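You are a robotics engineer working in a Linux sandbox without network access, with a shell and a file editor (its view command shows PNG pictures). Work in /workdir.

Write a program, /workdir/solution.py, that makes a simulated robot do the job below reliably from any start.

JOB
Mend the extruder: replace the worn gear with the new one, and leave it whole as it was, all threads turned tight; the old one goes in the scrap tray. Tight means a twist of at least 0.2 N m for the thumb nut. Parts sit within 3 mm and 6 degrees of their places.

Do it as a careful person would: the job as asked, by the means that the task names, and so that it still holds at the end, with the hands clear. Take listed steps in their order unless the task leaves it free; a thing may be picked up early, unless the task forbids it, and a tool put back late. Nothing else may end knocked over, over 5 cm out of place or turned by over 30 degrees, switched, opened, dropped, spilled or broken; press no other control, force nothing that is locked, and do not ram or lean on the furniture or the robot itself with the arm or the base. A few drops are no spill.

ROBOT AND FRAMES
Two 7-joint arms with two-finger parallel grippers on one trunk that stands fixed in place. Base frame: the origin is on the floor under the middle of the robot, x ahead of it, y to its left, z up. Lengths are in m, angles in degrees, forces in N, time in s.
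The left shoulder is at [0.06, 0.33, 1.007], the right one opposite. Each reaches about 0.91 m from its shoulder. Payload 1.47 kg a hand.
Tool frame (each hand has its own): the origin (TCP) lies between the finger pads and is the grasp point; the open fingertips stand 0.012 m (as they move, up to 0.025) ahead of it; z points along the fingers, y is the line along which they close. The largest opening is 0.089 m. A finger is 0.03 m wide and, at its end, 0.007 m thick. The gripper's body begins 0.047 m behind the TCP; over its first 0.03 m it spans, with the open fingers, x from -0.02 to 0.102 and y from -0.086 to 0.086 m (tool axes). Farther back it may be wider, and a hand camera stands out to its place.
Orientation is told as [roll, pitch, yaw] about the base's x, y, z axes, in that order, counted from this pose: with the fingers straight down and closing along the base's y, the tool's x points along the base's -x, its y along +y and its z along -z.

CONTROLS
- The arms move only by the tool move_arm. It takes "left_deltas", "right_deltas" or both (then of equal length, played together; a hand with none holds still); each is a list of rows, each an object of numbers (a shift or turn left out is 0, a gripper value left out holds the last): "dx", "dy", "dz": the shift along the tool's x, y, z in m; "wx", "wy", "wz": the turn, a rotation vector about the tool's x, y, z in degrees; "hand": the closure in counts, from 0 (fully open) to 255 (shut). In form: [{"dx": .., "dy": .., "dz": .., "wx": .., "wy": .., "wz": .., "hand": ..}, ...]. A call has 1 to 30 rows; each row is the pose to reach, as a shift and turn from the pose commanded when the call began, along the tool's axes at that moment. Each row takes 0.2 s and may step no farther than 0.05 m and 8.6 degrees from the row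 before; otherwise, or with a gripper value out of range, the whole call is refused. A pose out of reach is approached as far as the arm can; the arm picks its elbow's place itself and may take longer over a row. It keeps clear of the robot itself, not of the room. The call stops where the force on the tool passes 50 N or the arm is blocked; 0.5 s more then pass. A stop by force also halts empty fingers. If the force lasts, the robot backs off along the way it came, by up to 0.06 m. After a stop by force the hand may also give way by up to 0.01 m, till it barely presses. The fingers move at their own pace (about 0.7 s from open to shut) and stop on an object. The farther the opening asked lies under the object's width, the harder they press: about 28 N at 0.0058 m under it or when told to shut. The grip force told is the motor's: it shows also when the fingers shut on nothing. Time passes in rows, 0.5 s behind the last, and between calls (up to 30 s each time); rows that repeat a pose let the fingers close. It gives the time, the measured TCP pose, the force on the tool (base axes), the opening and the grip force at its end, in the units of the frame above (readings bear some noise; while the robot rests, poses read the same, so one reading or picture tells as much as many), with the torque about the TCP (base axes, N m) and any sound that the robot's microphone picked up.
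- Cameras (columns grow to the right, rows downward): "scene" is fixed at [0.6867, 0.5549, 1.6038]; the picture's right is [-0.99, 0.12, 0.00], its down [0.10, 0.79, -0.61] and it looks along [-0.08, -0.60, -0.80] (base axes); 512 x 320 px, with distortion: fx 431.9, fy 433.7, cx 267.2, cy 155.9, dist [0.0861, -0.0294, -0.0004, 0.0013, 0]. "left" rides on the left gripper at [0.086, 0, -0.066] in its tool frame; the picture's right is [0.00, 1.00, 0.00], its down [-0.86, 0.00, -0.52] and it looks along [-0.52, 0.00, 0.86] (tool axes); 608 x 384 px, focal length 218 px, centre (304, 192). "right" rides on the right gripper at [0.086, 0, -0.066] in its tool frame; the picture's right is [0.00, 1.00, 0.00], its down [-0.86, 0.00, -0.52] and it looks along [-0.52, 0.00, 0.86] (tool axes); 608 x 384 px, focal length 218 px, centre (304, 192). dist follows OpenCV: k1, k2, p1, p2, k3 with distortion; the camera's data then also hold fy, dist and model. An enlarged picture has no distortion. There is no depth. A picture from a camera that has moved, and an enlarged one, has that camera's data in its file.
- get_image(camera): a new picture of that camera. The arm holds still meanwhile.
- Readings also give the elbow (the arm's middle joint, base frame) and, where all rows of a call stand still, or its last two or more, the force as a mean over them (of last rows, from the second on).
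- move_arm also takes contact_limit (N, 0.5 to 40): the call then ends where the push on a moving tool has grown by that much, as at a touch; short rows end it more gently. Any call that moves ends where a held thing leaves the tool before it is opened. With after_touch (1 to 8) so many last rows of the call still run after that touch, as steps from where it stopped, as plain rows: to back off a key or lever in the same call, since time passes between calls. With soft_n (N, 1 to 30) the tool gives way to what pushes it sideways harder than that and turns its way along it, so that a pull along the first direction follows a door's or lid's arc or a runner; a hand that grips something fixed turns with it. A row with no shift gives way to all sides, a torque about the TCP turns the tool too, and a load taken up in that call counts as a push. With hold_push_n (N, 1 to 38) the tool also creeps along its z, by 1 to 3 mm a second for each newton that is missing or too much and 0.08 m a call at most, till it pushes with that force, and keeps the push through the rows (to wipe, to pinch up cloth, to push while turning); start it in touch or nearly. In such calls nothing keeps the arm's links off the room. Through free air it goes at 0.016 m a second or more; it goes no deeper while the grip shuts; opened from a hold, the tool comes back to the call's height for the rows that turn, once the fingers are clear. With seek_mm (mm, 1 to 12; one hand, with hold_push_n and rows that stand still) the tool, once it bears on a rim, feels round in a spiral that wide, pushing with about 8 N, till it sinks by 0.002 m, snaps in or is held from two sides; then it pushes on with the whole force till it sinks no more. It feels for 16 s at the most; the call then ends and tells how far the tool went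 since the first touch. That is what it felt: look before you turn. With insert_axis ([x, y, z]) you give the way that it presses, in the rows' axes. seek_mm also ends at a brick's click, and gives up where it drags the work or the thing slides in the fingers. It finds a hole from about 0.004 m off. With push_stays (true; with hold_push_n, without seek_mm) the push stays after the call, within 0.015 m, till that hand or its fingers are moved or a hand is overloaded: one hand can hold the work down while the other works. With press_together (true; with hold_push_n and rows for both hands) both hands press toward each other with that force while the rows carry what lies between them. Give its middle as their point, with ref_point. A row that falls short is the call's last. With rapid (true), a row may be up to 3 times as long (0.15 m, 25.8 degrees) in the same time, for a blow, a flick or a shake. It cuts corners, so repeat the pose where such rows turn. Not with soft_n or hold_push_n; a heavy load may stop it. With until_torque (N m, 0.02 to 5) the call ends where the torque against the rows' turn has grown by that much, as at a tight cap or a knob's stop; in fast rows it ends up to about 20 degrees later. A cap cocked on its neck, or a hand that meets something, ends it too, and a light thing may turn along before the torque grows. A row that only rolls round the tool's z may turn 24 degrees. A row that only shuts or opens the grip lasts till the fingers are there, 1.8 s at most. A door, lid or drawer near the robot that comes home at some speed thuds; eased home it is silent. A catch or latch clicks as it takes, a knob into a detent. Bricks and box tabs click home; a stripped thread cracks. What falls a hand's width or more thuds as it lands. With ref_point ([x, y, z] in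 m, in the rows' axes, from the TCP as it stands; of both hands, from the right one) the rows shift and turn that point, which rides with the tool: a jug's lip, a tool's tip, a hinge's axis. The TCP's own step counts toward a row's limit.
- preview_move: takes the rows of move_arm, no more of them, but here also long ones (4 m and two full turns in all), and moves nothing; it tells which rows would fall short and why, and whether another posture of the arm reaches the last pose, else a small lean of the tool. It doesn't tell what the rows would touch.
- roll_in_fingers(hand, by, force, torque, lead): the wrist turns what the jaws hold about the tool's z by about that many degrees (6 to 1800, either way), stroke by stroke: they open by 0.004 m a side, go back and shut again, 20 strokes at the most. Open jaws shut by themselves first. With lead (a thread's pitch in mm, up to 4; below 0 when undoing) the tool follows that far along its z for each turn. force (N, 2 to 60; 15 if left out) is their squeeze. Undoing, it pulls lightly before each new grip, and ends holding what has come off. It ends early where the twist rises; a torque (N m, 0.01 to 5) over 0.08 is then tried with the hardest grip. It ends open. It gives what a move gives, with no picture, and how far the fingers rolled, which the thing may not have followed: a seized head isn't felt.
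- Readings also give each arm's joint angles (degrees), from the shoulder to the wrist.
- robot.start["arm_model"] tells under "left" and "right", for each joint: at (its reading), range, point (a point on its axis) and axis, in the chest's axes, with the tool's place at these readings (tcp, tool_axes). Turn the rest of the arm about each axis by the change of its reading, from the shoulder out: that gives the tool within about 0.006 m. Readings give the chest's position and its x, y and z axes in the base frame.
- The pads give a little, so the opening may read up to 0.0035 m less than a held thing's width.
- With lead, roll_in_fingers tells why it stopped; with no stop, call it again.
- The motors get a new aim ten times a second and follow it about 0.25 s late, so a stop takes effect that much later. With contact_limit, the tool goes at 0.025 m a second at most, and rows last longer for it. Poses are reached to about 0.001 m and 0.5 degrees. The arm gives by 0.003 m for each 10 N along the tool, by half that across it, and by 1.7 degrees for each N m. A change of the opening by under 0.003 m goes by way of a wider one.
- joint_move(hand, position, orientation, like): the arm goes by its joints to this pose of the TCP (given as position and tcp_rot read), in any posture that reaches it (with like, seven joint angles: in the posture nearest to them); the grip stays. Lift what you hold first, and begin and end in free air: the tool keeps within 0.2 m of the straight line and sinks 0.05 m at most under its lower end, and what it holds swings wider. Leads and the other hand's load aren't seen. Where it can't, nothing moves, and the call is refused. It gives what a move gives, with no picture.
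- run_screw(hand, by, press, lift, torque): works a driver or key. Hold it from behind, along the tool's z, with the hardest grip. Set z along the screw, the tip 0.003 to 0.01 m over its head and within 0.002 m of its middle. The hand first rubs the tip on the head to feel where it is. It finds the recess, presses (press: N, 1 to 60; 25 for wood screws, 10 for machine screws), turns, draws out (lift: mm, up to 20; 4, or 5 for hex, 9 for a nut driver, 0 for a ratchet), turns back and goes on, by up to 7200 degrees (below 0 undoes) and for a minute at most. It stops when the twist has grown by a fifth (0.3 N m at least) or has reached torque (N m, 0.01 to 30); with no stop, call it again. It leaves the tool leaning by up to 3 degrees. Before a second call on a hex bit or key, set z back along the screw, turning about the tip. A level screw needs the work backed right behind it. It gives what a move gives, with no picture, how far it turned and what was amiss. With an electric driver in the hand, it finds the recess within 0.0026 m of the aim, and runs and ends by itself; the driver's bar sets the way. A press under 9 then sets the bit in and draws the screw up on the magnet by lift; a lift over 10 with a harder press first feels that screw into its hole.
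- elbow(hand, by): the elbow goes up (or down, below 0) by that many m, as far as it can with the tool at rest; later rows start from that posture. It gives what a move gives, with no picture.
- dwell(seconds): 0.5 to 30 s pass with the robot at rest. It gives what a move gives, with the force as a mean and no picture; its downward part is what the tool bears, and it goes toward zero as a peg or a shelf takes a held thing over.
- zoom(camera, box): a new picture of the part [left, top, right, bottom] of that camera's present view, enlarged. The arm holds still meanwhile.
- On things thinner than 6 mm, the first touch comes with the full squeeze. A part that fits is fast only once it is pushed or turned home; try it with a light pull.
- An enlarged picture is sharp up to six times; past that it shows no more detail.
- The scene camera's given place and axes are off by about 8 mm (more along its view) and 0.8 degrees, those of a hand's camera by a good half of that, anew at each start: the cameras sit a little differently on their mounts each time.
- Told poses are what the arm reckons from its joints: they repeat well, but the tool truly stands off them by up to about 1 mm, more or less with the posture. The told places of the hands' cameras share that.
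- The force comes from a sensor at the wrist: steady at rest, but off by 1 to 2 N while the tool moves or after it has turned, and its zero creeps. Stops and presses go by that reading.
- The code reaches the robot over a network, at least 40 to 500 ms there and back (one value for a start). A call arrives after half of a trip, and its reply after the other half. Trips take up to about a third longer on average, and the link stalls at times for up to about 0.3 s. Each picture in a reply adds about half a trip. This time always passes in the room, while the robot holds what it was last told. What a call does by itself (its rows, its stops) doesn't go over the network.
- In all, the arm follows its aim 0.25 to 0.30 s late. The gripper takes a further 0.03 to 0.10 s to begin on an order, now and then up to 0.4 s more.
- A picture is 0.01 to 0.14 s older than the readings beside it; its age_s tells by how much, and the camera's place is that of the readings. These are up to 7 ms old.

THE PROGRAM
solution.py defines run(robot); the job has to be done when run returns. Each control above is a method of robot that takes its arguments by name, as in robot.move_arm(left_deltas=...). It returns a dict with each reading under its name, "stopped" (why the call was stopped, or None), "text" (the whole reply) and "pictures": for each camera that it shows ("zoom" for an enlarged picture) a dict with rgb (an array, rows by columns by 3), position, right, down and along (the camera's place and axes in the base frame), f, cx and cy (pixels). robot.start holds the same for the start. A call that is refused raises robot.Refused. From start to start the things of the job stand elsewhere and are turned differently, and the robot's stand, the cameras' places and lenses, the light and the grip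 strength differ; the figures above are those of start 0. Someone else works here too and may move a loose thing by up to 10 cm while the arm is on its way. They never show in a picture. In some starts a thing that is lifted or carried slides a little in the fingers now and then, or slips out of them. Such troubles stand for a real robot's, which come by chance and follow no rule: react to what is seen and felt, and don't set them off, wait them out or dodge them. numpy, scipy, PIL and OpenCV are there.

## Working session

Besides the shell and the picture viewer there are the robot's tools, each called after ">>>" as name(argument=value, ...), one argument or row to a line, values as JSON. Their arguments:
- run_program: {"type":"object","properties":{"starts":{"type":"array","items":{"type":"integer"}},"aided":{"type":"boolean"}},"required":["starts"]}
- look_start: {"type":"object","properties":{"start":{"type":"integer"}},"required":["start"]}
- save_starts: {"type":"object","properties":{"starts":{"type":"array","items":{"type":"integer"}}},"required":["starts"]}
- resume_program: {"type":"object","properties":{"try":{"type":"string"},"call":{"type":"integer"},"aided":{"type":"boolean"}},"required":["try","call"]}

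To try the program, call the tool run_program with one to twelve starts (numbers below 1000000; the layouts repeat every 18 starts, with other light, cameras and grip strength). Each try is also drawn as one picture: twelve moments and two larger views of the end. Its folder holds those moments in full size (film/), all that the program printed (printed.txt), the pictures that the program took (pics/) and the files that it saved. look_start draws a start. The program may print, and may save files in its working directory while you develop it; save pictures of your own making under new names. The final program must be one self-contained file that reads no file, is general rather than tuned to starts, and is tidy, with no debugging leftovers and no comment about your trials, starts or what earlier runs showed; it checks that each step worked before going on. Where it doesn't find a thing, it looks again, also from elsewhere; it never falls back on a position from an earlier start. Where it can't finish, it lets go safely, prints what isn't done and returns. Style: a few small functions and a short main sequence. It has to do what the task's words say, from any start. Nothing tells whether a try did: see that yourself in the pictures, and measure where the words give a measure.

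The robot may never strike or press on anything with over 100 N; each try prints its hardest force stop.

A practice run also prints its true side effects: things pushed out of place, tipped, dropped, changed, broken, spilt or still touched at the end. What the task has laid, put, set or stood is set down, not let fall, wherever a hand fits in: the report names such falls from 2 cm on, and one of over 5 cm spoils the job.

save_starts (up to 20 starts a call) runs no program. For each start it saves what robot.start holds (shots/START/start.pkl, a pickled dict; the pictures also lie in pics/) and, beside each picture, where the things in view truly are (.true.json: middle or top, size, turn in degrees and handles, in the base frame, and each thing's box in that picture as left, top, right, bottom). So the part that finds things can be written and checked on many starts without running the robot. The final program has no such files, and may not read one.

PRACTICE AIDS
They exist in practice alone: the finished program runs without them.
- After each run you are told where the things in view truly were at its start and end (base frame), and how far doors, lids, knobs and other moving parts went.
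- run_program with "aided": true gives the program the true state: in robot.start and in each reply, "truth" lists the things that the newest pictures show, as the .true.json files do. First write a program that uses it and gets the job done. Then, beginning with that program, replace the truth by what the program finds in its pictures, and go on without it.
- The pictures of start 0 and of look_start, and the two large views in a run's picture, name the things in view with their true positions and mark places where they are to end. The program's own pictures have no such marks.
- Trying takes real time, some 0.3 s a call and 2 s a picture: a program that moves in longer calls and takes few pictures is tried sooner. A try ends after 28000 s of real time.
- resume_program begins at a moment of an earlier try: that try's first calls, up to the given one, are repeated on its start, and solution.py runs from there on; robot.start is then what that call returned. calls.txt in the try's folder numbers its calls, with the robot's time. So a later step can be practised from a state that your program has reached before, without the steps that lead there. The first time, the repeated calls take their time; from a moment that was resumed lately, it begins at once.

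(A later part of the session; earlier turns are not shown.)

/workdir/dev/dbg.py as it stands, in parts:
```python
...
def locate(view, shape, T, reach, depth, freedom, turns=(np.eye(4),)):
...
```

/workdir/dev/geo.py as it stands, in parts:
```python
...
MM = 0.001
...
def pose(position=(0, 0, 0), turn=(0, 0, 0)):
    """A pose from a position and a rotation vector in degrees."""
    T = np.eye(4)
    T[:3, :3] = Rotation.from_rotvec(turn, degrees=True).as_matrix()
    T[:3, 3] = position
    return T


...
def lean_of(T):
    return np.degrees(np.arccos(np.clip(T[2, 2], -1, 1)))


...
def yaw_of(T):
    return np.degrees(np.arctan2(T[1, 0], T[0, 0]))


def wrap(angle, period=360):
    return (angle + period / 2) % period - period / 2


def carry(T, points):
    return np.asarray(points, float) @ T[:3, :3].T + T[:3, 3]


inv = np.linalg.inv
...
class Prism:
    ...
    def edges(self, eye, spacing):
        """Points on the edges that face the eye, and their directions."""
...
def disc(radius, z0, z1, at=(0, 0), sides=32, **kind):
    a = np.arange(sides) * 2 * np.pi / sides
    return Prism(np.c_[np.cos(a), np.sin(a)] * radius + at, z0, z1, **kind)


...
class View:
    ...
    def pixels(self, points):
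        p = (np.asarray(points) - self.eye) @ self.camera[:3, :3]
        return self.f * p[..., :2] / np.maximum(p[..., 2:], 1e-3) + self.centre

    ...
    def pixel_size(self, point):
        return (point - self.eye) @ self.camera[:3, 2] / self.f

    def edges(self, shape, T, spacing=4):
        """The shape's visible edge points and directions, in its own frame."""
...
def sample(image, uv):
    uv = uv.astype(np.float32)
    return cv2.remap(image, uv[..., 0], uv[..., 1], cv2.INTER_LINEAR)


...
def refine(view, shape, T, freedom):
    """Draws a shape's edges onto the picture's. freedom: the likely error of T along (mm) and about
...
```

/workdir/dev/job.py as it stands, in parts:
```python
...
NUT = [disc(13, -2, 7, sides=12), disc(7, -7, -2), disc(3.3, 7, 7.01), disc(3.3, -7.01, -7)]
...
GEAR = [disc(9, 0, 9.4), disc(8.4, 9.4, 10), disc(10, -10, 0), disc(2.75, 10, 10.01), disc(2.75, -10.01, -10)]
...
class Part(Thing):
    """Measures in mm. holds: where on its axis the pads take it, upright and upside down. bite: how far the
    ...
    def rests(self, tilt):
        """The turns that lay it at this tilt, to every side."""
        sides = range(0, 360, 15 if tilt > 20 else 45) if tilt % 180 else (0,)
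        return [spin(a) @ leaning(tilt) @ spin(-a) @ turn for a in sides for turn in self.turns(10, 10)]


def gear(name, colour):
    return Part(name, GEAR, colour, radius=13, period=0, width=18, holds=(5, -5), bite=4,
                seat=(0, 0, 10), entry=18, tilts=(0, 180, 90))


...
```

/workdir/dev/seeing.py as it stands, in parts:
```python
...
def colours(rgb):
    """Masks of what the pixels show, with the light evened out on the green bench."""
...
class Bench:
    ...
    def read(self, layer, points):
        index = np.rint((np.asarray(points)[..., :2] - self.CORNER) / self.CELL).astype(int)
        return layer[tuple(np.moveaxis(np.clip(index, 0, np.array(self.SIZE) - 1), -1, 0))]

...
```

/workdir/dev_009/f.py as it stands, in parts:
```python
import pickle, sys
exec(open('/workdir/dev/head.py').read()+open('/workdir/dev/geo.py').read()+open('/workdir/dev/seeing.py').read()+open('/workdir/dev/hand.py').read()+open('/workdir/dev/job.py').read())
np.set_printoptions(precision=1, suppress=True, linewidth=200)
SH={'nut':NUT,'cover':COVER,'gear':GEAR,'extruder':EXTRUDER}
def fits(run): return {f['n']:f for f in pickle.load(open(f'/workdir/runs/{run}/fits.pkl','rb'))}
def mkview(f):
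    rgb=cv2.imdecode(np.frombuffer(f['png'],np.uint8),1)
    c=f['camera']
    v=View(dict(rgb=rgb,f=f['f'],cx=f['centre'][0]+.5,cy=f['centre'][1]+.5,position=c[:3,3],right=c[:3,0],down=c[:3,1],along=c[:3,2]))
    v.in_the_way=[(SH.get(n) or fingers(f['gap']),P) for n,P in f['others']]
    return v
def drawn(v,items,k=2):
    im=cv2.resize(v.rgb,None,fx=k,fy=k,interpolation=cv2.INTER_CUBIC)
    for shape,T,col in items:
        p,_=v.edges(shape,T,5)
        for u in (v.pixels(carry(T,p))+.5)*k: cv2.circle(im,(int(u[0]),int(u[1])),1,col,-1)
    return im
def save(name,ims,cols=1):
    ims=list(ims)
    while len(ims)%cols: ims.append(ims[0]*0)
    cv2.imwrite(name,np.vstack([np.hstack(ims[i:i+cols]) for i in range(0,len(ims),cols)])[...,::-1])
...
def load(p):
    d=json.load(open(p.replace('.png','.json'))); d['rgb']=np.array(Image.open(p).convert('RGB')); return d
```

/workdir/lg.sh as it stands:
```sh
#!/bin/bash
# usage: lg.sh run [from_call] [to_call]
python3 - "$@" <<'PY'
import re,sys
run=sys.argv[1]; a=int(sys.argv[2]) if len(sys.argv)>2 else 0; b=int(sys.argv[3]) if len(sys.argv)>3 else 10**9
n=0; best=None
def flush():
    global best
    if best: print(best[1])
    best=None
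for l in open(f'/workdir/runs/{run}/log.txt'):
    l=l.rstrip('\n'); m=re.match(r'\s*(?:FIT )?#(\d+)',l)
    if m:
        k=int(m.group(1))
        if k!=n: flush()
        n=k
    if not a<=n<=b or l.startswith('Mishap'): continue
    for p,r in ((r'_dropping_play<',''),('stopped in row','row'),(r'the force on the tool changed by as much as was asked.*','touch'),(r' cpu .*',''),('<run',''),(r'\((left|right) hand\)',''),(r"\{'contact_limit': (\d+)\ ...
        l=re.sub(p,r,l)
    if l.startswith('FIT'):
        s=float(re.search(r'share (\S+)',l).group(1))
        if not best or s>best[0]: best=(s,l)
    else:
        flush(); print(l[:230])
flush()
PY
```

View /tmp/a.png

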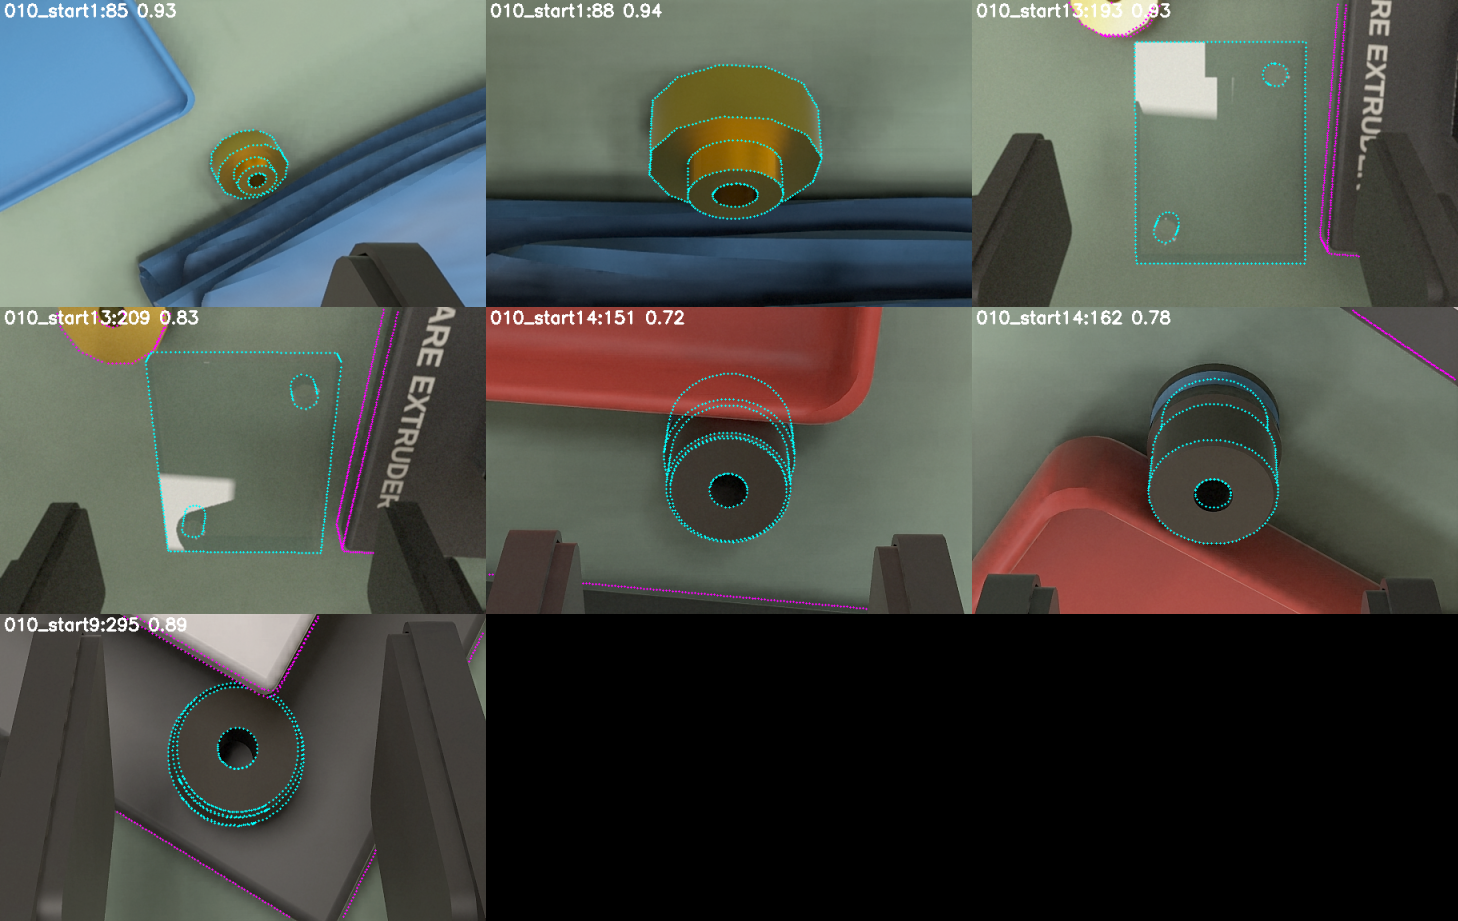

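```bash
cd /workdir; ./lg.sh 010_start5 | grep -n "TEST\|TROUBLE" | cut -c1-75 | uniq -f1 -c | head -40;  n=$(./lg.sh 010_start5 | awk '/^ #/{n=substr($1,2)} /did not meet/{print n; exit}'); ./lg.sh 010_start5 $((n-9)) $((n+1)) | cut -c1-210; for s in 16 17; do echo "=== $s"; ./lg.sh 010_start$s | grep  "TEST\|TROUBLE" | cut -c1-110 | head -8; done
```

```text
      1 9:TEST found new gear [667.9 66.4 753.3] tilt 0 ([.671,.066,.754],93.0,0)
      1 87:TEST flipping thumb nut
      1 107:TROUBLE the thumb nut is not where it should be newg([.671,.066,.754],9
      1 113:TEST found thumb nut [509.4 -7.6 750.8] tilt 91 ([.515,-.007,.752],125.
      1 152:TEST righting thumb nut ([.576,.052,.747],141.0,180)
      1 158:TEST found thumb nut [577.3 53.5 748.4] tilt 179 ([.576,.052,.747],141.
      2 263:TROUBLE the thumb nut won't stand upright newg([.671,.066,.754],93.0,0)
      2 434:TROUBLE the thumb nut did not come to stand newg([.671,.066,.754],93.0,
      1 506:TEST righted thumb nut ([.541,.016,.747],169.0,180)
      1 507:TEST flipping new gear
      1 511:TROUBLE the thumb nut has slipped out of the fingers newg([.671,.066,.7
      1 520:TROUBLE the hand did not get there (out of reach) newg([.671,.066,.754]
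      2 528:TROUBLE the fingers met something at the new gear newg([.671,.066,.754]
      1 538:TEST righting new gear ([.671,.066,.754],93.0,0)
      1 546:TEST found new gear [671.3 64.3 756.5] tilt 0 ([.671,.066,.754],93.0,0)
      1 564:TEST righted new gear ([.523,-.03,.75],76.0,0)
      1 651:TEST found thumb nut [546.1 28.2 747.1] tilt 180 ([.545,.029,.747],158.
      7 672:TROUBLE the thumb nut did not meet the stud newg([.642,-.048,.81],58.0,
      1 747:TROUBLE the thread did not take the thumb nut newg([.642,-.048,.81],58.
      2 758:TROUBLE the thumb nut did not meet the stud newg([.642,-.048,.81],58.0,
      1 793:TROUBLE the hand did not get there (out of reach) newg([.642,-.048,.81]
      4 797:TROUBLE a move was cut short (out of reach) newg([.642,-.048,.81],58.0,
FIT #676 nut sight_held<lift<lift<take share .79 at [544.8 27.6 751.5] yaw -173.1 lean .3 intool [-.6 .1 23.8] true ([.546,.028,.757],158.0,180)
 #677 t1572 travel<line_up<star n6 p[545. 27.7 889.1] r[-.2,.1,-163.0] F[-.1,-.1,-.7] Mz0.0 gap25.6
 #678 t1577 travel<line_up<star n19 p[670.7 -41.9 888.8] r[-.3,.4,-14.8] F[1.4,1.5,2.7] Mz0.01 gap25.6
 #679 t1578 feel<travel<line_up n2 cl8 p[670.2 -42.2 883.3] r[-.3,.4,-14.9] F[.3,.0,-.2] Mz-.01 gap25.6
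FIT #680 extruder sight_extruder<line_up<start_nut share .85 at [640.1 -47.9 799.1] yaw -134.9 lean .0 intool [26.2 -12.3 84.8] true ([.642,-.048,.788],-135.0,0)
FIT #681 nut sight_held<line_up<start_nut<screw_on_nut share .76 at [669.7 -42.5 860.1] yaw -23.5 lean .4 intool [-.5 .1 23.6] true ([.671,-.043,.865],-54.0,180)
 #682 t1584 feel<line_up<start_ n5 cl5 p[669.1 -42.3 869. ] r[-.2,-.1,-16.5] F[-.2,.4,-.9] Mz-.01 gap25.6
FIT #683 extruder sight_extruder<line_up<start_nut share .84 at [640.1 -47.6 799.1] yaw -134.9 lean .0 intool [25.9 -12.9 70.4] true ([.642,-.048,.788],-135.0,0)
FIT #684 nut sight_held<line_up<start_nut<screw_on_nut share .71 at [669.1 -42.5 846. ] yaw -25.0 lean .1 intool [-.4 . 23.5] true ([.671,-.043,.851],-55.0,180)
 #685 t1589 feel<lower<start_nu n5 cl3 p[669.6 -42.3 857. ] r[-.3,-.1,-16.4] F[.1,.0,-.3] Mz0.0 gap25.6
TROUBLE the thumb nut did not meet the stud newg([.642,-.048,.81],58.0,0) gear([.643,-.048,.826],-135.0,0) thumb([.671,-.043,.839],-55.0,180) worn([.57,-.165,.754],-142.0,0) extru([.642,-.048,.788],-135.0,0)
 #686 t1591 feel<lower<back_off n7 cl10 p[669.5 -42. 888.2] r[-.2,-.1,-16.4] F[.0,.0,-.5] Mz-.01 gap25.6
=== 16
TEST found new gear [666.4 22.2 751.5] tilt 0 ([.666,.021,.754],-130.0,0)
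TEST drop cover near [427.9 84. 798. ]
TROUBLE the cover has slipped out of the fingers newg([.666,.021,.754],-130.0,0) gear([.428,.085,.744],-138.0,
TEST found cover [425.5 87.9 742. ] tilt 6 ([.428,.085,.744],-138.0,0)
TEST drop worn gear near [535.7 -12.2 850. ]
TROUBLE the worn gear has slipped out of the fingers newg([.666,.021,.754],-130.0,0) gear([.516,.131,.744],-12
TEST found worn gear [535. -11.6 810.5] tilt 0 ([.536,-.013,.81],-144.0,0)
TEST drop new gear near [541.8 -10.5 889.3]
=== 17
TEST found new gear [616.4 160. 749.3] tilt 0 ([.617,.16,.75],-20.0,0)
TEST drop thumb nut near [489.1 37.1 889. ]
TROUBLE the thumb nut has slipped out of the fingers newg([.617,.16,.75],-20.0,0) gear([.572,.023,.826],-135.0
TEST found thumb nut [550.5 6.2 770.5] tilt 93 ([.58,.057,.766],102.0,90)
TROUBLE the hand did not get there (row 11 : the force on the tool changed b newg([.617,.16,.75],-20.0,0) gear
TROUBLE the hand did not get there (row 10 : the force on the tool changed b newg([.617,.16,.75],-20.0,0) gear
TROUBLE the hand did not get there (row 10 : the force on the tool changed b newg([.617,.16,.75],-20.0,0) gear
TROUBLE the hand did not get there (row 10 : the force on the tool changed b newg([.617,.16,.75],-20.0,0) gearTraceback (most recent call last):
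  File "<stdin>", line 21, in <module>
BrokenPipeError: [Errno 32] Broken pipe
```

```bash
cd /workdir; ./lg.sh 010_start5 | grep "^FIT" | awk '$2>"#148" && $2<"#330" && length($2)==4' | grep -v "sight_held<set" | sed 's/sight<hover<approach/hov/; s/sight_held<lift<lift<take/held/; s/sight<set_down<lay_aside/down/; s/FIT //; s/ nut//' | head -24 | cut -c1-150; ./lg.sh 010_start5 668 675 | cut -c1-150;  ./lg.sh 010_start16 | grep  "TEST\|TROUBLE" | cut -c1-130 | sed -n '9,18p'
```

```text
#155 down share .83 at [576.2 52.3 747.7] yaw 139.6 lean .6 intool [.5 -.4 48.2] true ([.576,.052,.747],141.0,180)
#159 find<hover<approach share .34 at [650.7 -34.7 856. ] yaw -116.5 lean 44.0 intool [16. 6.8 133. ] true ([.576,.052,.747],141.0,180)
#162 find<hover<approach share .85 at [577.3 53.5 748.4] yaw -165.2 lean 179.2 intool [-13.3 -119.7 240.6] true ([.576,.052,.747],141.0,180)
#165 hov share 1.00 at [575.5 51.2 744. ] yaw -159.3 lean 2.1 intool [-43.6 1.1 48.8] true ([.576,.052,.747],141.0,180)
#173 held share .79 at [577. 51.6 751.9] yaw -160.5 lean .6 intool [.9 -. 23.1] true ([.577,.052,.757],140.0,180)
#183 down share .83 at [528. -8.2 747.8] yaw 43.8 lean 179.6 intool [.7 -. 47.8] true ([.528,-.008,.747],164.0,180)
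#187 hov share .99 at [527.2 -9.1 743.8] yaw 43.1 lean 1.7 intool [-42.3 .1 49. ] true ([.528,-.008,.747],164.0,180)
#195 held share .77 at [528.3 -8.5 751.7] yaw 42.6 lean .4 intool [1.2 . 22.8] true ([.528,-.008,.756],162.0,180)
#205 down share .83 at [539.8 15.8 747.3] yaw -131.6 lean 179.6 intool [.3 .3 48.1] true ([.54,.016,.747],169.0,180)
#209 hov share .99 at [539.1 14.9 743.9] yaw -131.6 lean 2.2 intool [-41.1 .1 49.4] true ([.54,.016,.747],169.0,180)
#217 held share .75 at [540.4 15.8 751.7] yaw -130.9 lean .3 intool [1.1 . 22.8] true ([.54,.016,.756],169.0,180)
#227 down share .83 at [539.7 16. 747.4] yaw 49.7 lean 179.7 intool [1.3 -.1 47.5] true ([.54,.016,.747],171.0,180)
#231 hov share 1.00 at [538.9 14.8 743.8] yaw 50.7 lean 2.4 intool [-42.4 .5 48.8] true ([.54,.016,.747],171.0,180)
#239 held share .77 at [539.2 16.2 751.6] yaw 49.9 lean .5 intool [.7 . 22.9] true ([.54,.016,.756],170.0,180)
#249 down share .86 at [540.5 15.6 747.4] yaw -131.5 lean 179.7 intool [.8 .3 47.5] true ([.541,.015,.747],169.0,180)
#253 hov share 1.00 at [539.8 14.2 743.7] yaw -131.4 lean 1.8 intool [-42.4 -. 48.8] true ([.541,.015,.747],169.0,180)
#261 held share .75 at [539.8 15.4 751.8] yaw -131.0 lean .3 intool [.9 . 22.9] true ([.54,.015,.757],169.0,180)
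#271 down share .85 at [540.1 16.7 747.2] yaw 50.5 lean 179.7 intool [.5 .1 47.5] true ([.54,.016,.747],171.0,180)
#277 hov share 1.00 at [539.6 15.4 743.5] yaw 51.2 lean 2.2 intool [-42.4 -.1 49.5] true ([.54,.016,.747],171.0,180)
#285 held share .76 at [540.4 17. 751.6] yaw 50.3 lean .4 intool [1.2 . 22.7] true ([.541,.017,.756],170.0,180)
#295 down share .90 at [540.4 16.5 747.4] yaw -131.1 lean 179.6 intool [1.9 .2 47.3] true ([.541,.016,.747],170.0,180)
#299 hov share 1.00 at [539.5 15.4 743.6] yaw -131.1 lean 1.8 intool [-42. -.2 49.3] true ([.541,.016,.747],170.0,180)
#307 held share .76 at [540.4 16.2 751.9] yaw -130.8 lean .2 intool [1.4 . 22.8] true ([.541,.016,.757],170.0,180)
#317 down share .87 at [540.4 16.5 747.2] yaw 50.4 lean 179.7 intool [1.9 .2 47.3] true ([.541,.016,.747],171.0,180)
FIT #668 nut sight<hover<approach share .97 at [545.2 28. 744.3] yaw -173.1 lean 1.8 intool [-40.5 -.1 48.8] true ([.545,.029,.747],158.0,180)
 #669 t1553 travel<approach<tak n3 p[534.4 25. 888.3] r[.0,50.0,-163.0] F[.1,.1,.1] Mz-.01 gap39.6
 #670 t1556 travel<approach<tak n7 p[545.2 28.4 888.8] r[-.3,.0,-163.0] F[-.5,-.3,-.2] Mz0.01 gap39.6
 #671 t1560 feel<travel<approac n17 cl8 p[545.6 28. 804.8] r[-.2,.0,-163.0] F[.1,.2,.0] Mz0.0 gap39.6
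 #672 t1562 feel<approach<take n7 cl5 p[545.2 27.7 784.7] r[-.2,.0,-163.0] F[.0,.0,.3] Mz0.01 gap39.6
 #673 t1565 feel<approach<take n7 cl5 p[545.5 27.9 765.1] r[-.2,.1,-163.0] F[.1,-.2,.0] Mz0.01 gap39.6
 #674 t1566 grip<close_on<take< n2 h255 p[545.6 27.9 765.1] r[-.2,.1,-163.0] F[.2,.0,.0] Mz0.01 gap25.6
 #675 t1568 feel<lower<lift n4 cl5 p[545.6 28. 774.9] r[-.2,.1,-163.0] F[.0,.1,-.6] Mz-.01 gap25.6
TROUBLE the new gear has slipped out of the fingers newg([.548,-.008,.81],38.0,0) gear([.516,.131,.744],-128.0,0) thumb([.416,-.02
TEST found new gear [546.7 -7.3 809.8] tilt 0 ([.548,-.008,.81],38.0,0)
TROUBLE the new gear did not come away newg([.548,-.009,.81],37.0,0) gear([.516,.131,.744],-128.0,0) thumb([.416,-.025,.747],-158.
TEST drop thumb nut near [527.9 -10.9 889.3]
TROUBLE the thumb nut has slipped out of the fingers newg([.536,-.012,.81],48.0,0) gear([.536,-.012,.826],-134.0,0) thumb([.526,-.
TEST found thumb nut [541.2 20.6 781.9] tilt 97 ([.526,-.016,.837],26.0,0)
TROUBLE the hand did not get there (row 10 : the force on the tool changed b newg([.536,-.012,.81],48.0,0) gear([.536,-.012,.827],
TROUBLE the hand did not get there (row 10 : the force on the tool changed b newg([.536,-.012,.81],48.0,0) gear([.536,-.012,.827],
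TROUBLE the hand did not get there (row 10 : the force on the tool changed b newg([.536,-.012,.81],48.0,0) gear([.536,-.012,.827],
TROUBLE the hand did not get there (row 10 : the force on the tool changed b newg([.536,-.012,.81],48.0,0) gear([.536,-.012,.827],
```

```bash
cd /workdir/dev; cat > t10.py <<'EOF'
exec(open('/workdir/dev/f.py').read())
for run in ('009_start10','009_start14','009_start3','010_start2'):
    f=[f for f in pickle.load(open(f'/workdir/runs/{run}/fits.pkl','rb')) if f['name']=='gear' and 'sight_held' in f['who'] and 'scrap' in f['who']][0]
    v=mkview(f); T=f['R']; e=carry(inv(T),v.eye); a=np.arctan2(e[1],e[0])
    z=np.arange(-10,0,.25)*MM
    p=np.c_[np.full(len(z),.01*np.cos(a)),np.full(len(z),.01*np.sin(a)),z]
    c=sample(v.rgb,v.pixels(carry(T,p))[None])[0].astype(float)
    b=c[:,2]>1.4*c[:,0]
    print(run,f['share'],z[b].min()*1000,z[b].max()*1000,c[b].mean(0),c[~b].mean(0))
# colour of brass in close-ups
D=pickle.load(open('/tmp/ds.pkl','rb'))
print(len([f for f in D if np.linalg.norm(f['guess'][:3,3]-f['true'][0])<0.025]))
EOF
python3 t10.py; python3 -c "
import json
d=json.load(open('/workdir/shots/1/pics/000_scene.true.json'))
print(str(d)[:1500])"
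```

```text
009_start10 0.7418300653594772 -7.5 -3.75 [51.4 75.  91.8] [36.8 30.4 25.5]
009_start14 0.6766169154228856 -7.75 -3.75 [43.1 67.3 81.5] [30.9 28.3 24.7]
009_start3 0.7340764331210191 -7.5 -3.75 [46.8 74.9 95.5] [28.2 25.2 21.2]
010_start2 0.7312 -7.5 -4.0 [ 66.   93.7 108.1] [41.3 26.4 20.6]
236
{'time_s': 0.0, 'things': [{'name': 'new gear', 'centre': [0.721, 0.015, 0.75], 'size': [0.02, 0.02, 0.02], 'yaw': 121.0, 'tilt': 0, 'foot_top_z': [0.74, 0.76], 'box': [199, 245, 210, 258]}, {'name': 'gear cover', 'centre': [0.571, 0.023, 0.826], 'size': [0.068, 0.052, 0.008], 'yaw': -135.0, 'tilt': 0, 'foot_top_z': [0.822, 0.83], 'box': [255, 197, 292, 229]}, {'name': 'thumb nut', 'centre': [0.6, 0.028, 0.837], 'size': [0.026, 0.026, 0.014], 'yaw': -135.0, 'tilt': 0, 'foot_top_z': [0.83, 0.844], 'box': [254, 207, 267, 220]}, {'name': 'worn gear', 'centre': [0.571, 0.023, 0.81], 'size': [0.02, 0.02, 0.02], 'yaw': -135.0, 'tilt': 0, 'foot_top_z': [0.8, 0.82], 'box': [269, 212, 278, 225]}, {'name': 'scrap tray', 'top': [0.497, -0.094, 0.744], 'size': [0.074, 0.098], 'yaw': -135.0}, {'name': 'scrap tray', 'centre': [0.497, -0.094, 0.749], 'size': [0.085, 0.11, 0.018], 'yaw': -135.0, 'tilt': 0, 'foot_top_z': [0.74, 0.758], 'box': [260, 171, 315, 212]}, {'name': 'extruder', 'centre': [0.571, 0.023, 0.788], 'size': [0.11, 0.1, 0.096], 'yaw': -135.0, 'tilt': 0, 'foot_top_z': [0.74, 0.836], 'box': [241, 206, 305, 267]}]}
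```

```bash
cd /workdir/dev; cat > t10.py <<'EOF'
exec(open('/workdir/dev/f.py').read())
Fs=[]
for run in ('009_start10','009_start14','009_start3','010_start2','009_start6'):
    Fs+=[f for f in pickle.load(open(f'/workdir/runs/{run}/fits.pkl','rb')) if f['name']=='gear' and 'sight_held' in f['who'] and 'scrap' in f['who']][:2]
Vs=[mkview(f) for f in Fs]
D={(f['run'][9:],f['n']):f for f in pickle.load(open('/tmp/ds.pkl','rb'))}
def sc(shape): return np.mean([refine(v,shape,f['R'],(2,2,2,1.5,1.5,0))[1] for v,f in zip(Vs,Fs)])
print('plain',sc(GEAR))
for r,a,b in ((10.05,-7.5,-3.6),(10.05,-7.5,-3.3),(10.05,-7.8,-3.6),(10.05,-7,-3),(10.3,-7,-3),(10.2,-7.5,-3.5),(10.05,-7.3,-3.3)): print(r,a,b,round(sc(GEAR+[disc(r,a,b)]),3))
W=GEAR+[disc(10.05,-7.5,-3.5)]
f=D[('4',236)]; v=mkview(f)
G=gear('x','x'); G.shape=W
best=max((locate(v,W,pose(f['true'][0]),.005,.004,(2,2,2,2,2,0),G.rests(95)[k::4]) for k in range(4)),key=lambda x:x[1]); print(best[1],best[0][:3,3]*1000,lean_of(best[0]))
v.rgb=(255*(v.rgb/255)**.6).astype(np.uint8)
a=drawn(v,[(W,best[0],(0,255,255))],2)[100:650,350:900]
v=Vs[0]; T=refine(v,W,Fs[0]['R'],(2,2,2,1.5,1.5,0))[0]; v.rgb=(255*(v.rgb/255)**.6).astype(np.uint8)
save('/tmp/a.png',[a,drawn(v,[(W,T,(0,255,255))],2)[80:630,330:880]],2)
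EOF
python3 t10.py
```

```text
plain 0.7327866992836181
10.05 -7.5 -3.6 0.764
10.05 -7.5 -3.3 0.717
10.05 -7.8 -3.6 0.765
10.05 -7 -3 0.647
10.3 -7 -3 0.722
10.2 -7.5 -3.5 0.769
10.05 -7.3 -3.3 0.727
0.7611111111111111 [557.6  -7.4 749.9] 93.45028791057062
```

```bash
cd /workdir/dev; cat > ev1.py <<'EOF'
exec(open('/workdir/dev/f.py').read())
from multiprocessing import Pool
cv2.setNumThreads(1)
D=pickle.load(open('/tmp/ds.pkl','rb'))
W=GEAR+[disc(10.1,-7.6,-3.6)]
class B:
    height=0.74
def one(k):
    f=D[k]; v=mkview(f)
    if f['name']=='nut': part=Part("nut", NUT, "brass", 15, 30, 25.5,(2.5,2.5),6.5,(0,0,0),6,(0,180,90,40))
    else:
        part=gear('g','x'); part.tilts=(0,180,95)
        u=v.pixels(np.array(f['true'][0])).astype(int); m=colours(v.rgb)['brass'][max(0,u[1]-40):u[1]+40,max(0,u[0]-40):u[0]+40]
        if not m.size or m.mean()<0.08: part.shape=W
    g=f['guess']; level=pose(g[:3,3],(0,0,yaw_of(g))); out=[]
    for tilt in part.tilts:
        R=part.rests(tilt); n=6 if tilt%180 else 1; m=len(R)//n
        for j in range(n):
            at,share=locate(v,part.shape,level,f['reach'],f['depth'],(2,2,2,1.5,1.5,2*bool(part.period)),R[j*m:(j+1)*m])
            L=len(v.edges(part.shape,at)[0])*4*v.pixel_size(at[:3,3])
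            out.append((at,share,L))
    return k,part.shape is W,out
near=[k for k,f in enumerate(D) if np.linalg.norm(f['guess'][:3,3]-f['true'][0])<0.025]
# thin out near-duplicates
keep=[];seen=set()
for k in near:
    f=D[k]; key=(f['run'],tuple(np.round(np.array(f['true'][0])/.02)),f['true'][2]//20,tuple(np.round((f['camera'][:3,3]-f['true'][0])/.03)))
    if key not in seen: seen.add(key); keep.append(k)
print(len(near),len(keep))
with Pool(2) as p: R=p.map(one,keep,1)
pickle.dump(R,open('/tmp/ev1.pkl','wb'))
EOF
export OMP_NUM_THREADS=1 OPENBLAS_NUM_THREADS=1; time python3 ev1.py
```

```text
236 158
real	7m27.121s
user	14m21.843s
sys	0m7.159s
```

```bash
cd /workdir/dev; cat > ev2.py <<'EOF'
exec(open('/workdir/dev/f.py').read())
D=pickle.load(open('/tmp/ds.pkl','rb')); R=pickle.load(open('/tmp/ev1.pkl','rb'))
W=GEAR+[disc(10.1,-7.6,-3.6)]
def pick(f,out,base,kd,free,ev=True):
    shape=SH[f['name']]; C=np.concatenate([p.starts for p in shape]); rad=.013 if f['name']=='nut' else .010
    t=np.array(f['true'][0]); h={'nut':{0:7,180:7,90:12.3},'gear':{0:10,180:10,90:9.8}}[f['name']][int(round(f['true'][2]/90)*90)]*MM
    floor=t[2]-h; res=[]
    for at,share,L in out:
        low=carry(at,C)[:,2].min(); d=np.linalg.norm(at[:3,3]-f['camera'][:3,3])
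        doubt=abs(low-floor)/d
        e=(share-base)*L/(2*np.pi*rad)/2 if ev else share
        res.append((e-kd*max(0,doubt-free),share,at,doubt,L))
    res.sort(key=lambda r:-r[0]); return res
def ok(f,at):
    t=np.array(f['true'][0]); d=np.linalg.norm(t-f['camera'][:3,3])
    e=np.linalg.norm(at[:3,3]-t); tl=abs(lean_of(at)-f['true'][2])
    if f['name']=='gear' and abs(f['true'][2]-95)<10:
        az=np.degrees(np.arctan2(at[1,2],at[0,2]))
        if abs(wrap(az-f['true'][1]-90,180))>25: return False
    return tl<15 and e<.0032+.012*d
if __name__=='__main__':
  print('oracle',sum(any(ok(D[k],a) for a,_,_ in out) for k,_,out in R),len(R))
  for ev,base in ((False,0),(True,0.),(True,.2),(True,.3),(True,.4),(True,.5)):
    print(ev,base,[sum(ok(D[k],pick(D[k],out,base,kd,.007,ev)[0][2]) for k,_,out in R) for kd in (0,5,10,15,25)])
  for k,w,out in R:
    f=D[k]; r=pick(f,out,.3,10,.007)
    if not ok(f,r[0][2]):
        g=[x for x in r if ok(f,x[2])]
        s=lambda x:f"sc{x[0]:.2f} sh{x[1]:.2f} tilt{lean_of(x[2]):.0f} err{(x[2][:3,3]-f['true'][0])*1000} db{x[3]:.3f} L{x[4]*1000:.0f}"
        print(f['run'][4:],f['n'],f['name'],int(w),f['who'][:4],f['true'][2],s(r[0]),'|',s(g[0]) if g else None)
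EOF
python3 ev2.py
```

```text
oracle 146 158
False 0 [np.int64(119), np.int64(137), np.int64(141), np.int64(143), np.int64(144)]
True 0.0 [np.int64(139), np.int64(142), np.int64(145), np.int64(146), np.int64(146)]
True 0.2 [np.int64(137), np.int64(142), np.int64(145), np.int64(146), np.int64(145)]
True 0.3 [np.int64(136), np.int64(142), np.int64(145), np.int64(146), np.int64(145)]
True 0.4 [np.int64(136), np.int64(141), np.int64(145), np.int64(145), np.int64(145)]
True 0.5 [np.int64(134), np.int64(140), np.int64(144), np.int64(145), np.int64(145)]
start17 98 nut 0 find 90 sc0.20 sh0.49 tilt85 err[-19.2   9.2   4.9] db0.014 L231 | None
start17 128 nut 0 find 90 sc0.06 sh0.50 tilt0 err[-5.3 12.7 -5.1] db0.001 L45 | None
start4 212 gear 1 find 95 sc1.09 sh0.79 tilt94 err[2.  0.3 1.6] db0.005 L278 | None
start4 217 gear 1 find 95 sc1.22 sh0.85 tilt94 err[1.5 0.3 0.3] db0.000 L278 | None
start4 222 gear 1 find 95 sc1.27 sh0.90 tilt94 err[ 1.1 -0.1 -0.4] db0.002 L268 | None
start4 225 gear 1 sigh 95 sc0.76 sh0.57 tilt96 err[ 2.5  0.2 -0.5] db0.004 L353 | None
start4 236 gear 1 sigh 95 sc1.00 sh0.77 tilt94 err[ 1.6 -0.4  0.1] db0.000 L265 | None
start4 244 gear 1 find 95 sc1.27 sh0.90 tilt94 err[ 1.5 -1.2 -0.8] db0.003 L265 | None
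start4 250 gear 1 find 95 sc1.12 sh0.80 tilt94 err[1.7 0.3 1.3] db0.003 L280 | None
start4 318 gear 1 sigh 95 sc1.31 sh0.78 tilt96 err[ 1.6 -0.4  0.7] db0.003 L340 | None
start5 165 nut 0 sigh 180 sc0.49 sh1.00 tilt2 err[-0.5 -0.8 -3. ] db0.019 L142 | sc0.46 sh0.76 tilt180 err[-0.3 -0.9  1.7] db0.009 L173
start9 199 gear 1 find 0 sc0.02 sh0.35 tilt96 err[-11.6  11.7  -2.3] db0.007 L71 | None
start9 280 gear 1 sigh 0 sc0.00 sh0.92 tilt179 err[  0.2   0.2 -10.1] db0.061 L109 | None
```

```bash
cd /workdir/dev; cat > ev3.py <<'EOF'
__name__='x'
exec(open('/workdir/dev/ev2.py').read())
ims=[]
for k,w,out in R:
    f=D[k]
    if 80<f['true'][2]<100 and not w and f['run'] not in('010_start17',):
        r=pick(f,out,.2,15,.007); v=mkview(f); at=r[0][2]
        alt=[x for x in r if x[2][:3,2]@at[:3,2]<0.5][0]
        im=drawn(v,[(SH[f['name']],at,(0,255,255))],1); u=v.pixels(at[:3,3]).astype(int); h=int(.021/v.pixel_size(at[:3,3]))
        tip=v.pixels(carry(at,(0,0,.017))).astype(int); cv2.circle(im,tuple(map(int,tip)),max(2,h//14),(255,0,0),-1)
        im=np.pad(im,((300,300),(300,300),(0,0)))[300+u[1]-h:300+u[1]+h,300+u[0]-h:300+u[0]+h]
        im=cv2.resize(im,(190,190),interpolation=cv2.INTER_AREA); cv2.putText(im,f"{f['run'][9:]}:{f['n']} {r[0][0]:.2f}/{alt[0]:.2f}",(2,14),0,.5,(255,255,255),1); ims.append(im)
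print(len(ims)); save('/tmp/a.png',ims[:40],8)
EOF
python3 ev3.py
```

```text
37
```

View /tmp/a.png

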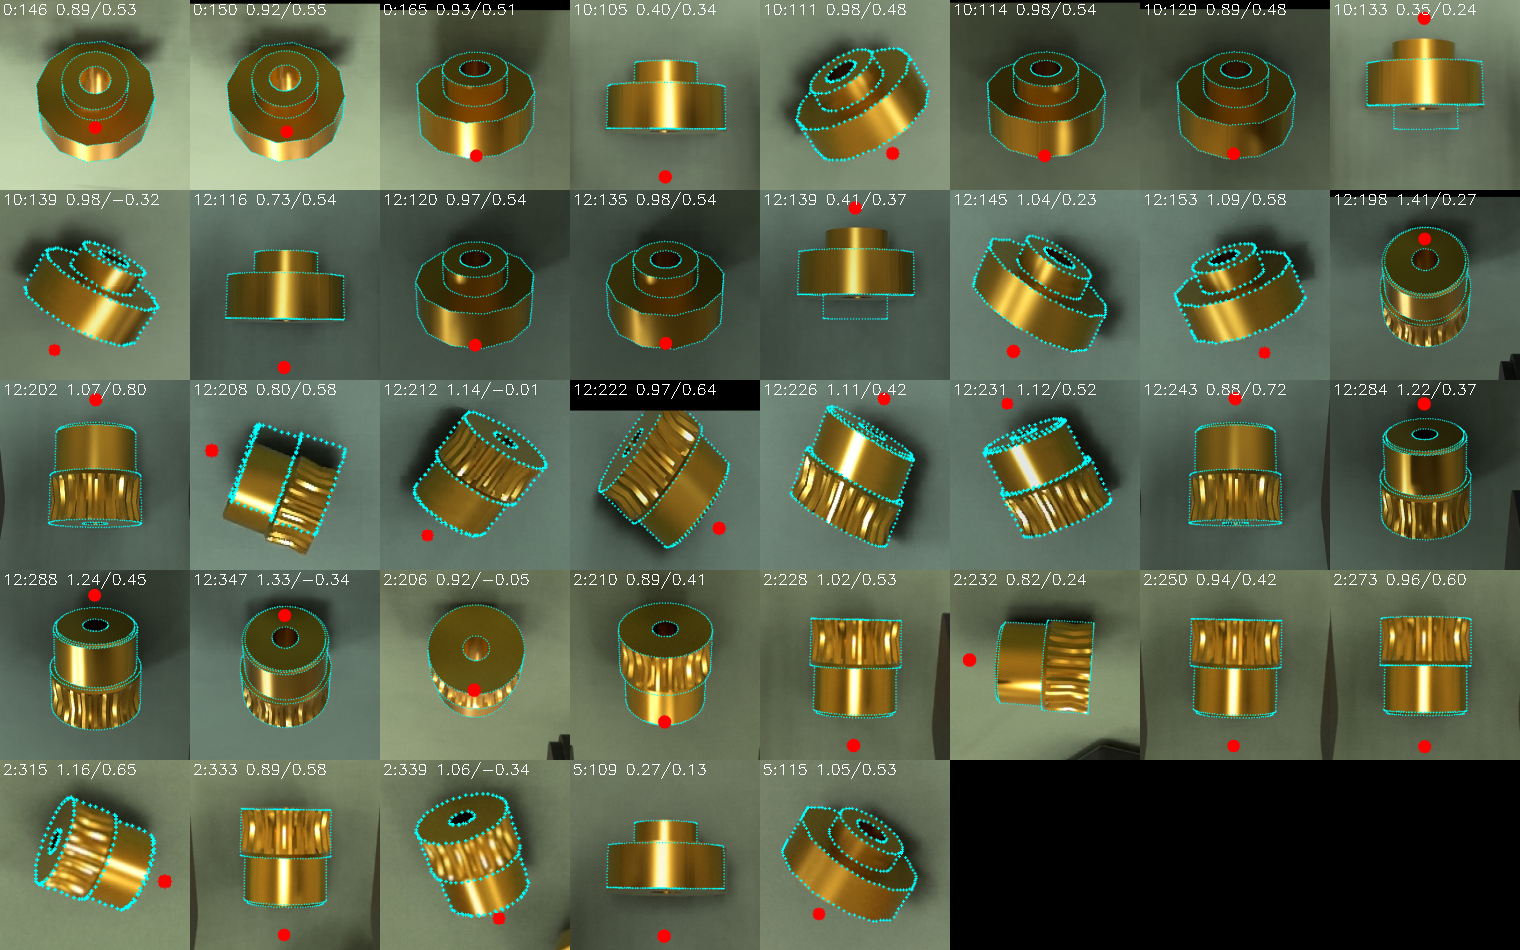

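```bash
cd /workdir/dev; sed -e "s/<0.025\]/>=0.025]/; s#/tmp/ev1.pkl#/tmp/ev1far.pkl#; s/key=(f\['run'\],/key=(f['run'],tuple(np.round(f['guess'][:3,3]\/.02)),/" ev1.py > ev1far.py; cp job.py job_010.py; sed -i "s#/workdir/dev/f.py#/workdir/dev/f010.py#" ev1far.py ev2.py; sed "s#/workdir/dev/job.py#/workdir/dev/job_010.py#" f.py > f010.py; export OMP_NUM_THREADS=1 OPENBLAS_NUM_THREADS=1; time python3 ev1far.py; cat > ev4.py <<'EOF'
__name__='x'
exec(open('/workdir/dev/ev2.py').read())
from collections import defaultdict
G=defaultdict(list);U=defaultdict(list)
for k,w,out in R:
    f=D[k]; r=pick(f,out,.2,15,.007)
    G[(f['name'],w,f['who'][:4],int(round(f['true'][2]/90)*90))].append(r[0][0])
    if 80<f['true'][2]<100: U[f['name']].append(max(x[0] for x in pick(f,out[:2],.2,15,.007)))
for k in sorted(G): print(k,len(G[k]),' '.join(f'{x:.2f}' for x in np.percentile(G[k],(0,10,25,50,100))))
print('upright merit when lying',{k:round(max(v),2) for k,v in U.items()})
F=defaultdict(list)
for k,w,out in pickle.load(open('/tmp/ev1far.pkl','rb')):
    f=D[k]; rad=.013 if f['name']=='nut' else .01
    b=max(((s-.2)*L/(4*np.pi*rad),s,np.linalg.norm(a[:3,3]-f['true'][0])) for a,s,L in out)
    if b[2]>.02: F[f['name']].append((round(b[0],2),round(b[1],2),f['run'][9:],f['n']))
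for k in F: print(k,len(F[k]),sorted(F[k])[::-1][:8])
EOF
python3 ev4.py | sed 's/np.float64//g'
```

```text
151 117
('gear', False, 'find', 0) 14 1.27 1.34 1.48 1.53 1.78
('gear', False, 'find', 90) 7 0.80 0.91 1.02 1.11 1.16
('gear', False, 'find', 180) 1 0.91 0.91 0.91 0.91 0.91
('gear', False, 'sigh', 0) 12 1.13 1.27 1.32 1.39 1.52
('gear', False, 'sigh', 90) 13 0.82 0.88 0.89 0.96 1.41
('gear', False, 'sigh', 180) 1 0.76 0.76 0.76 0.76 0.76
('gear', True, 'find', 0) 12 0.08 0.74 1.54 1.69 1.87
('gear', True, 'find', 90) 6 1.31 1.33 1.37 1.46 1.56
('gear', True, 'sigh', 0) 20 -0.18 0.95 1.27 1.63 1.82
('gear', True, 'sigh', 90) 3 1.04 1.07 1.12 1.21 1.58
('nut', False, 'find', 0) 2 0.79 0.79 0.79 0.79 0.79
('nut', False, 'find', 90) 8 0.08 0.08 0.25 0.98 1.09
('nut', False, 'find', 180) 5 0.97 0.98 0.99 1.00 1.09
('nut', False, 'sigh', 0) 19 0.74 0.76 0.77 0.79 0.88
('nut', False, 'sigh', 90) 12 0.27 0.36 0.41 0.89 0.98
('nut', False, 'sigh', 180) 23 0.55 0.62 0.64 0.92 1.12
upright merit when lying {'nut': (0.21), 'gear': (0.45)}
nut 51 [((0.62), (0.69), '17', 92), ((0.6), (0.69), '16', 269), ((0.56), (0.65), '17', 126), ((0.55), (0.99), '17', 136), ((0.55), (0.75), '17', 85), ((0.55), (0.64), '16', 273), ((0.54), (0.66), '17', 95), ((0.54), (0.64), '17', 106)]
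gear 65 [((0.93), (0.54), '9', 164), ((0.92), (0.54), '9', 207), ((0.87), (0.55), '9', 232), ((0.86), (0.54), '9', 208), ((0.75), (0.47), '9', 11), ((0.66), (0.46), '9', 158), ((0.66), (0.45), '9', 170), ((0.64), (0.46), '9', 252)]
real	3m41.900s
user	7m13.148s
sys	0m4.262s
```

```bash
cd /workdir/dev; cat > ev5.py <<'EOF'
__name__='x'
exec(open('/workdir/dev/ev2.py').read())
for k,w,out in R:
    f=D[k]
    if 80<f['true'][2]<100 and f['run']!='010_start17':
        a=pick(f,out,.2,15,.007); b=pick(f,out,.2,15,.03)
        alt=[x for x in b if x[2][:3,2]@a[0][2][:3,2]<0.5][0]; same=[x for x in b if x[2][:3,2]@a[0][2][:3,2]>0.5][0]
        if same[0]-alt[0]<.3: print(f['run'][9:],f['n'],f['name'],f"{same[0]:.2f} sh{same[1]:.2f} db{same[3]:.3f} | {alt[0]:.2f} sh{alt[1]:.2f} db{alt[3]:.3f}")
EOF
python3 ev5.py; cat /workdir/shares.py | head -20; grep -h "FIT.*cover find" ../runs/010*/log.txt | awk '{print $2,$6,$8,$9,$10,$11}' | head -30 | tr '\n' ';'
```

```text
10 105 nut 0.73 sh0.80 db0.029 | 0.46 sh0.65 db0.015
10 133 nut 0.41 sh0.60 db0.011 | 0.59 sh0.72 db0.033
12 116 nut 0.80 sh0.88 db0.012 | 0.55 sh0.71 db0.007
12 139 nut 0.46 sh0.64 db0.010 | 0.69 sh0.77 db0.029
12 202 gear 1.07 sh0.84 db0.002 | 1.01 sh0.65 db0.021
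12 208 gear 0.83 sh0.62 db0.036 | 0.58 sh0.55 db0.000
12 222 gear 0.97 sh0.86 db0.001 | 0.70 sh0.57 db0.011
12 243 gear 0.88 sh0.72 db0.006 | 0.95 sh0.63 db0.022
5 109 nut 0.61 sh0.77 db0.034 | 0.44 sh0.62 db0.027
import sys,re,glob,collections,numpy as np
d=collections.defaultdict(list)
for p in glob.glob(f'/workdir/runs/{sys.argv[1]}_*/log.txt'):
    for l in open(p):
        m=re.match(r'FIT #(\d+) (\w+) (\S+) share ([\d.]+)',l)
        if m: d[(m[2],'<'.join(m[3].split('<')[:3]))].append((float(m[4]),p.split('/')[-2][9:],m[1]))
for k,v in sorted(d.items()):
    v.sort(); print(k,len(v),'median',v[len(v)//2][0],'low',v[:3])
#189 0.85 [454.1 26.6 742.3] yaw;#106 0.97 [523.5 26.3 744.2] yaw;#107 0.86 [425.5 87.9 742. ];#139 0.95 [481.7 132.7 743.8] yaw;#155 0.95 [491.8 155.5 743.7] yaw;#171 0.92 [491.4 155.6 743.7] yaw;
```

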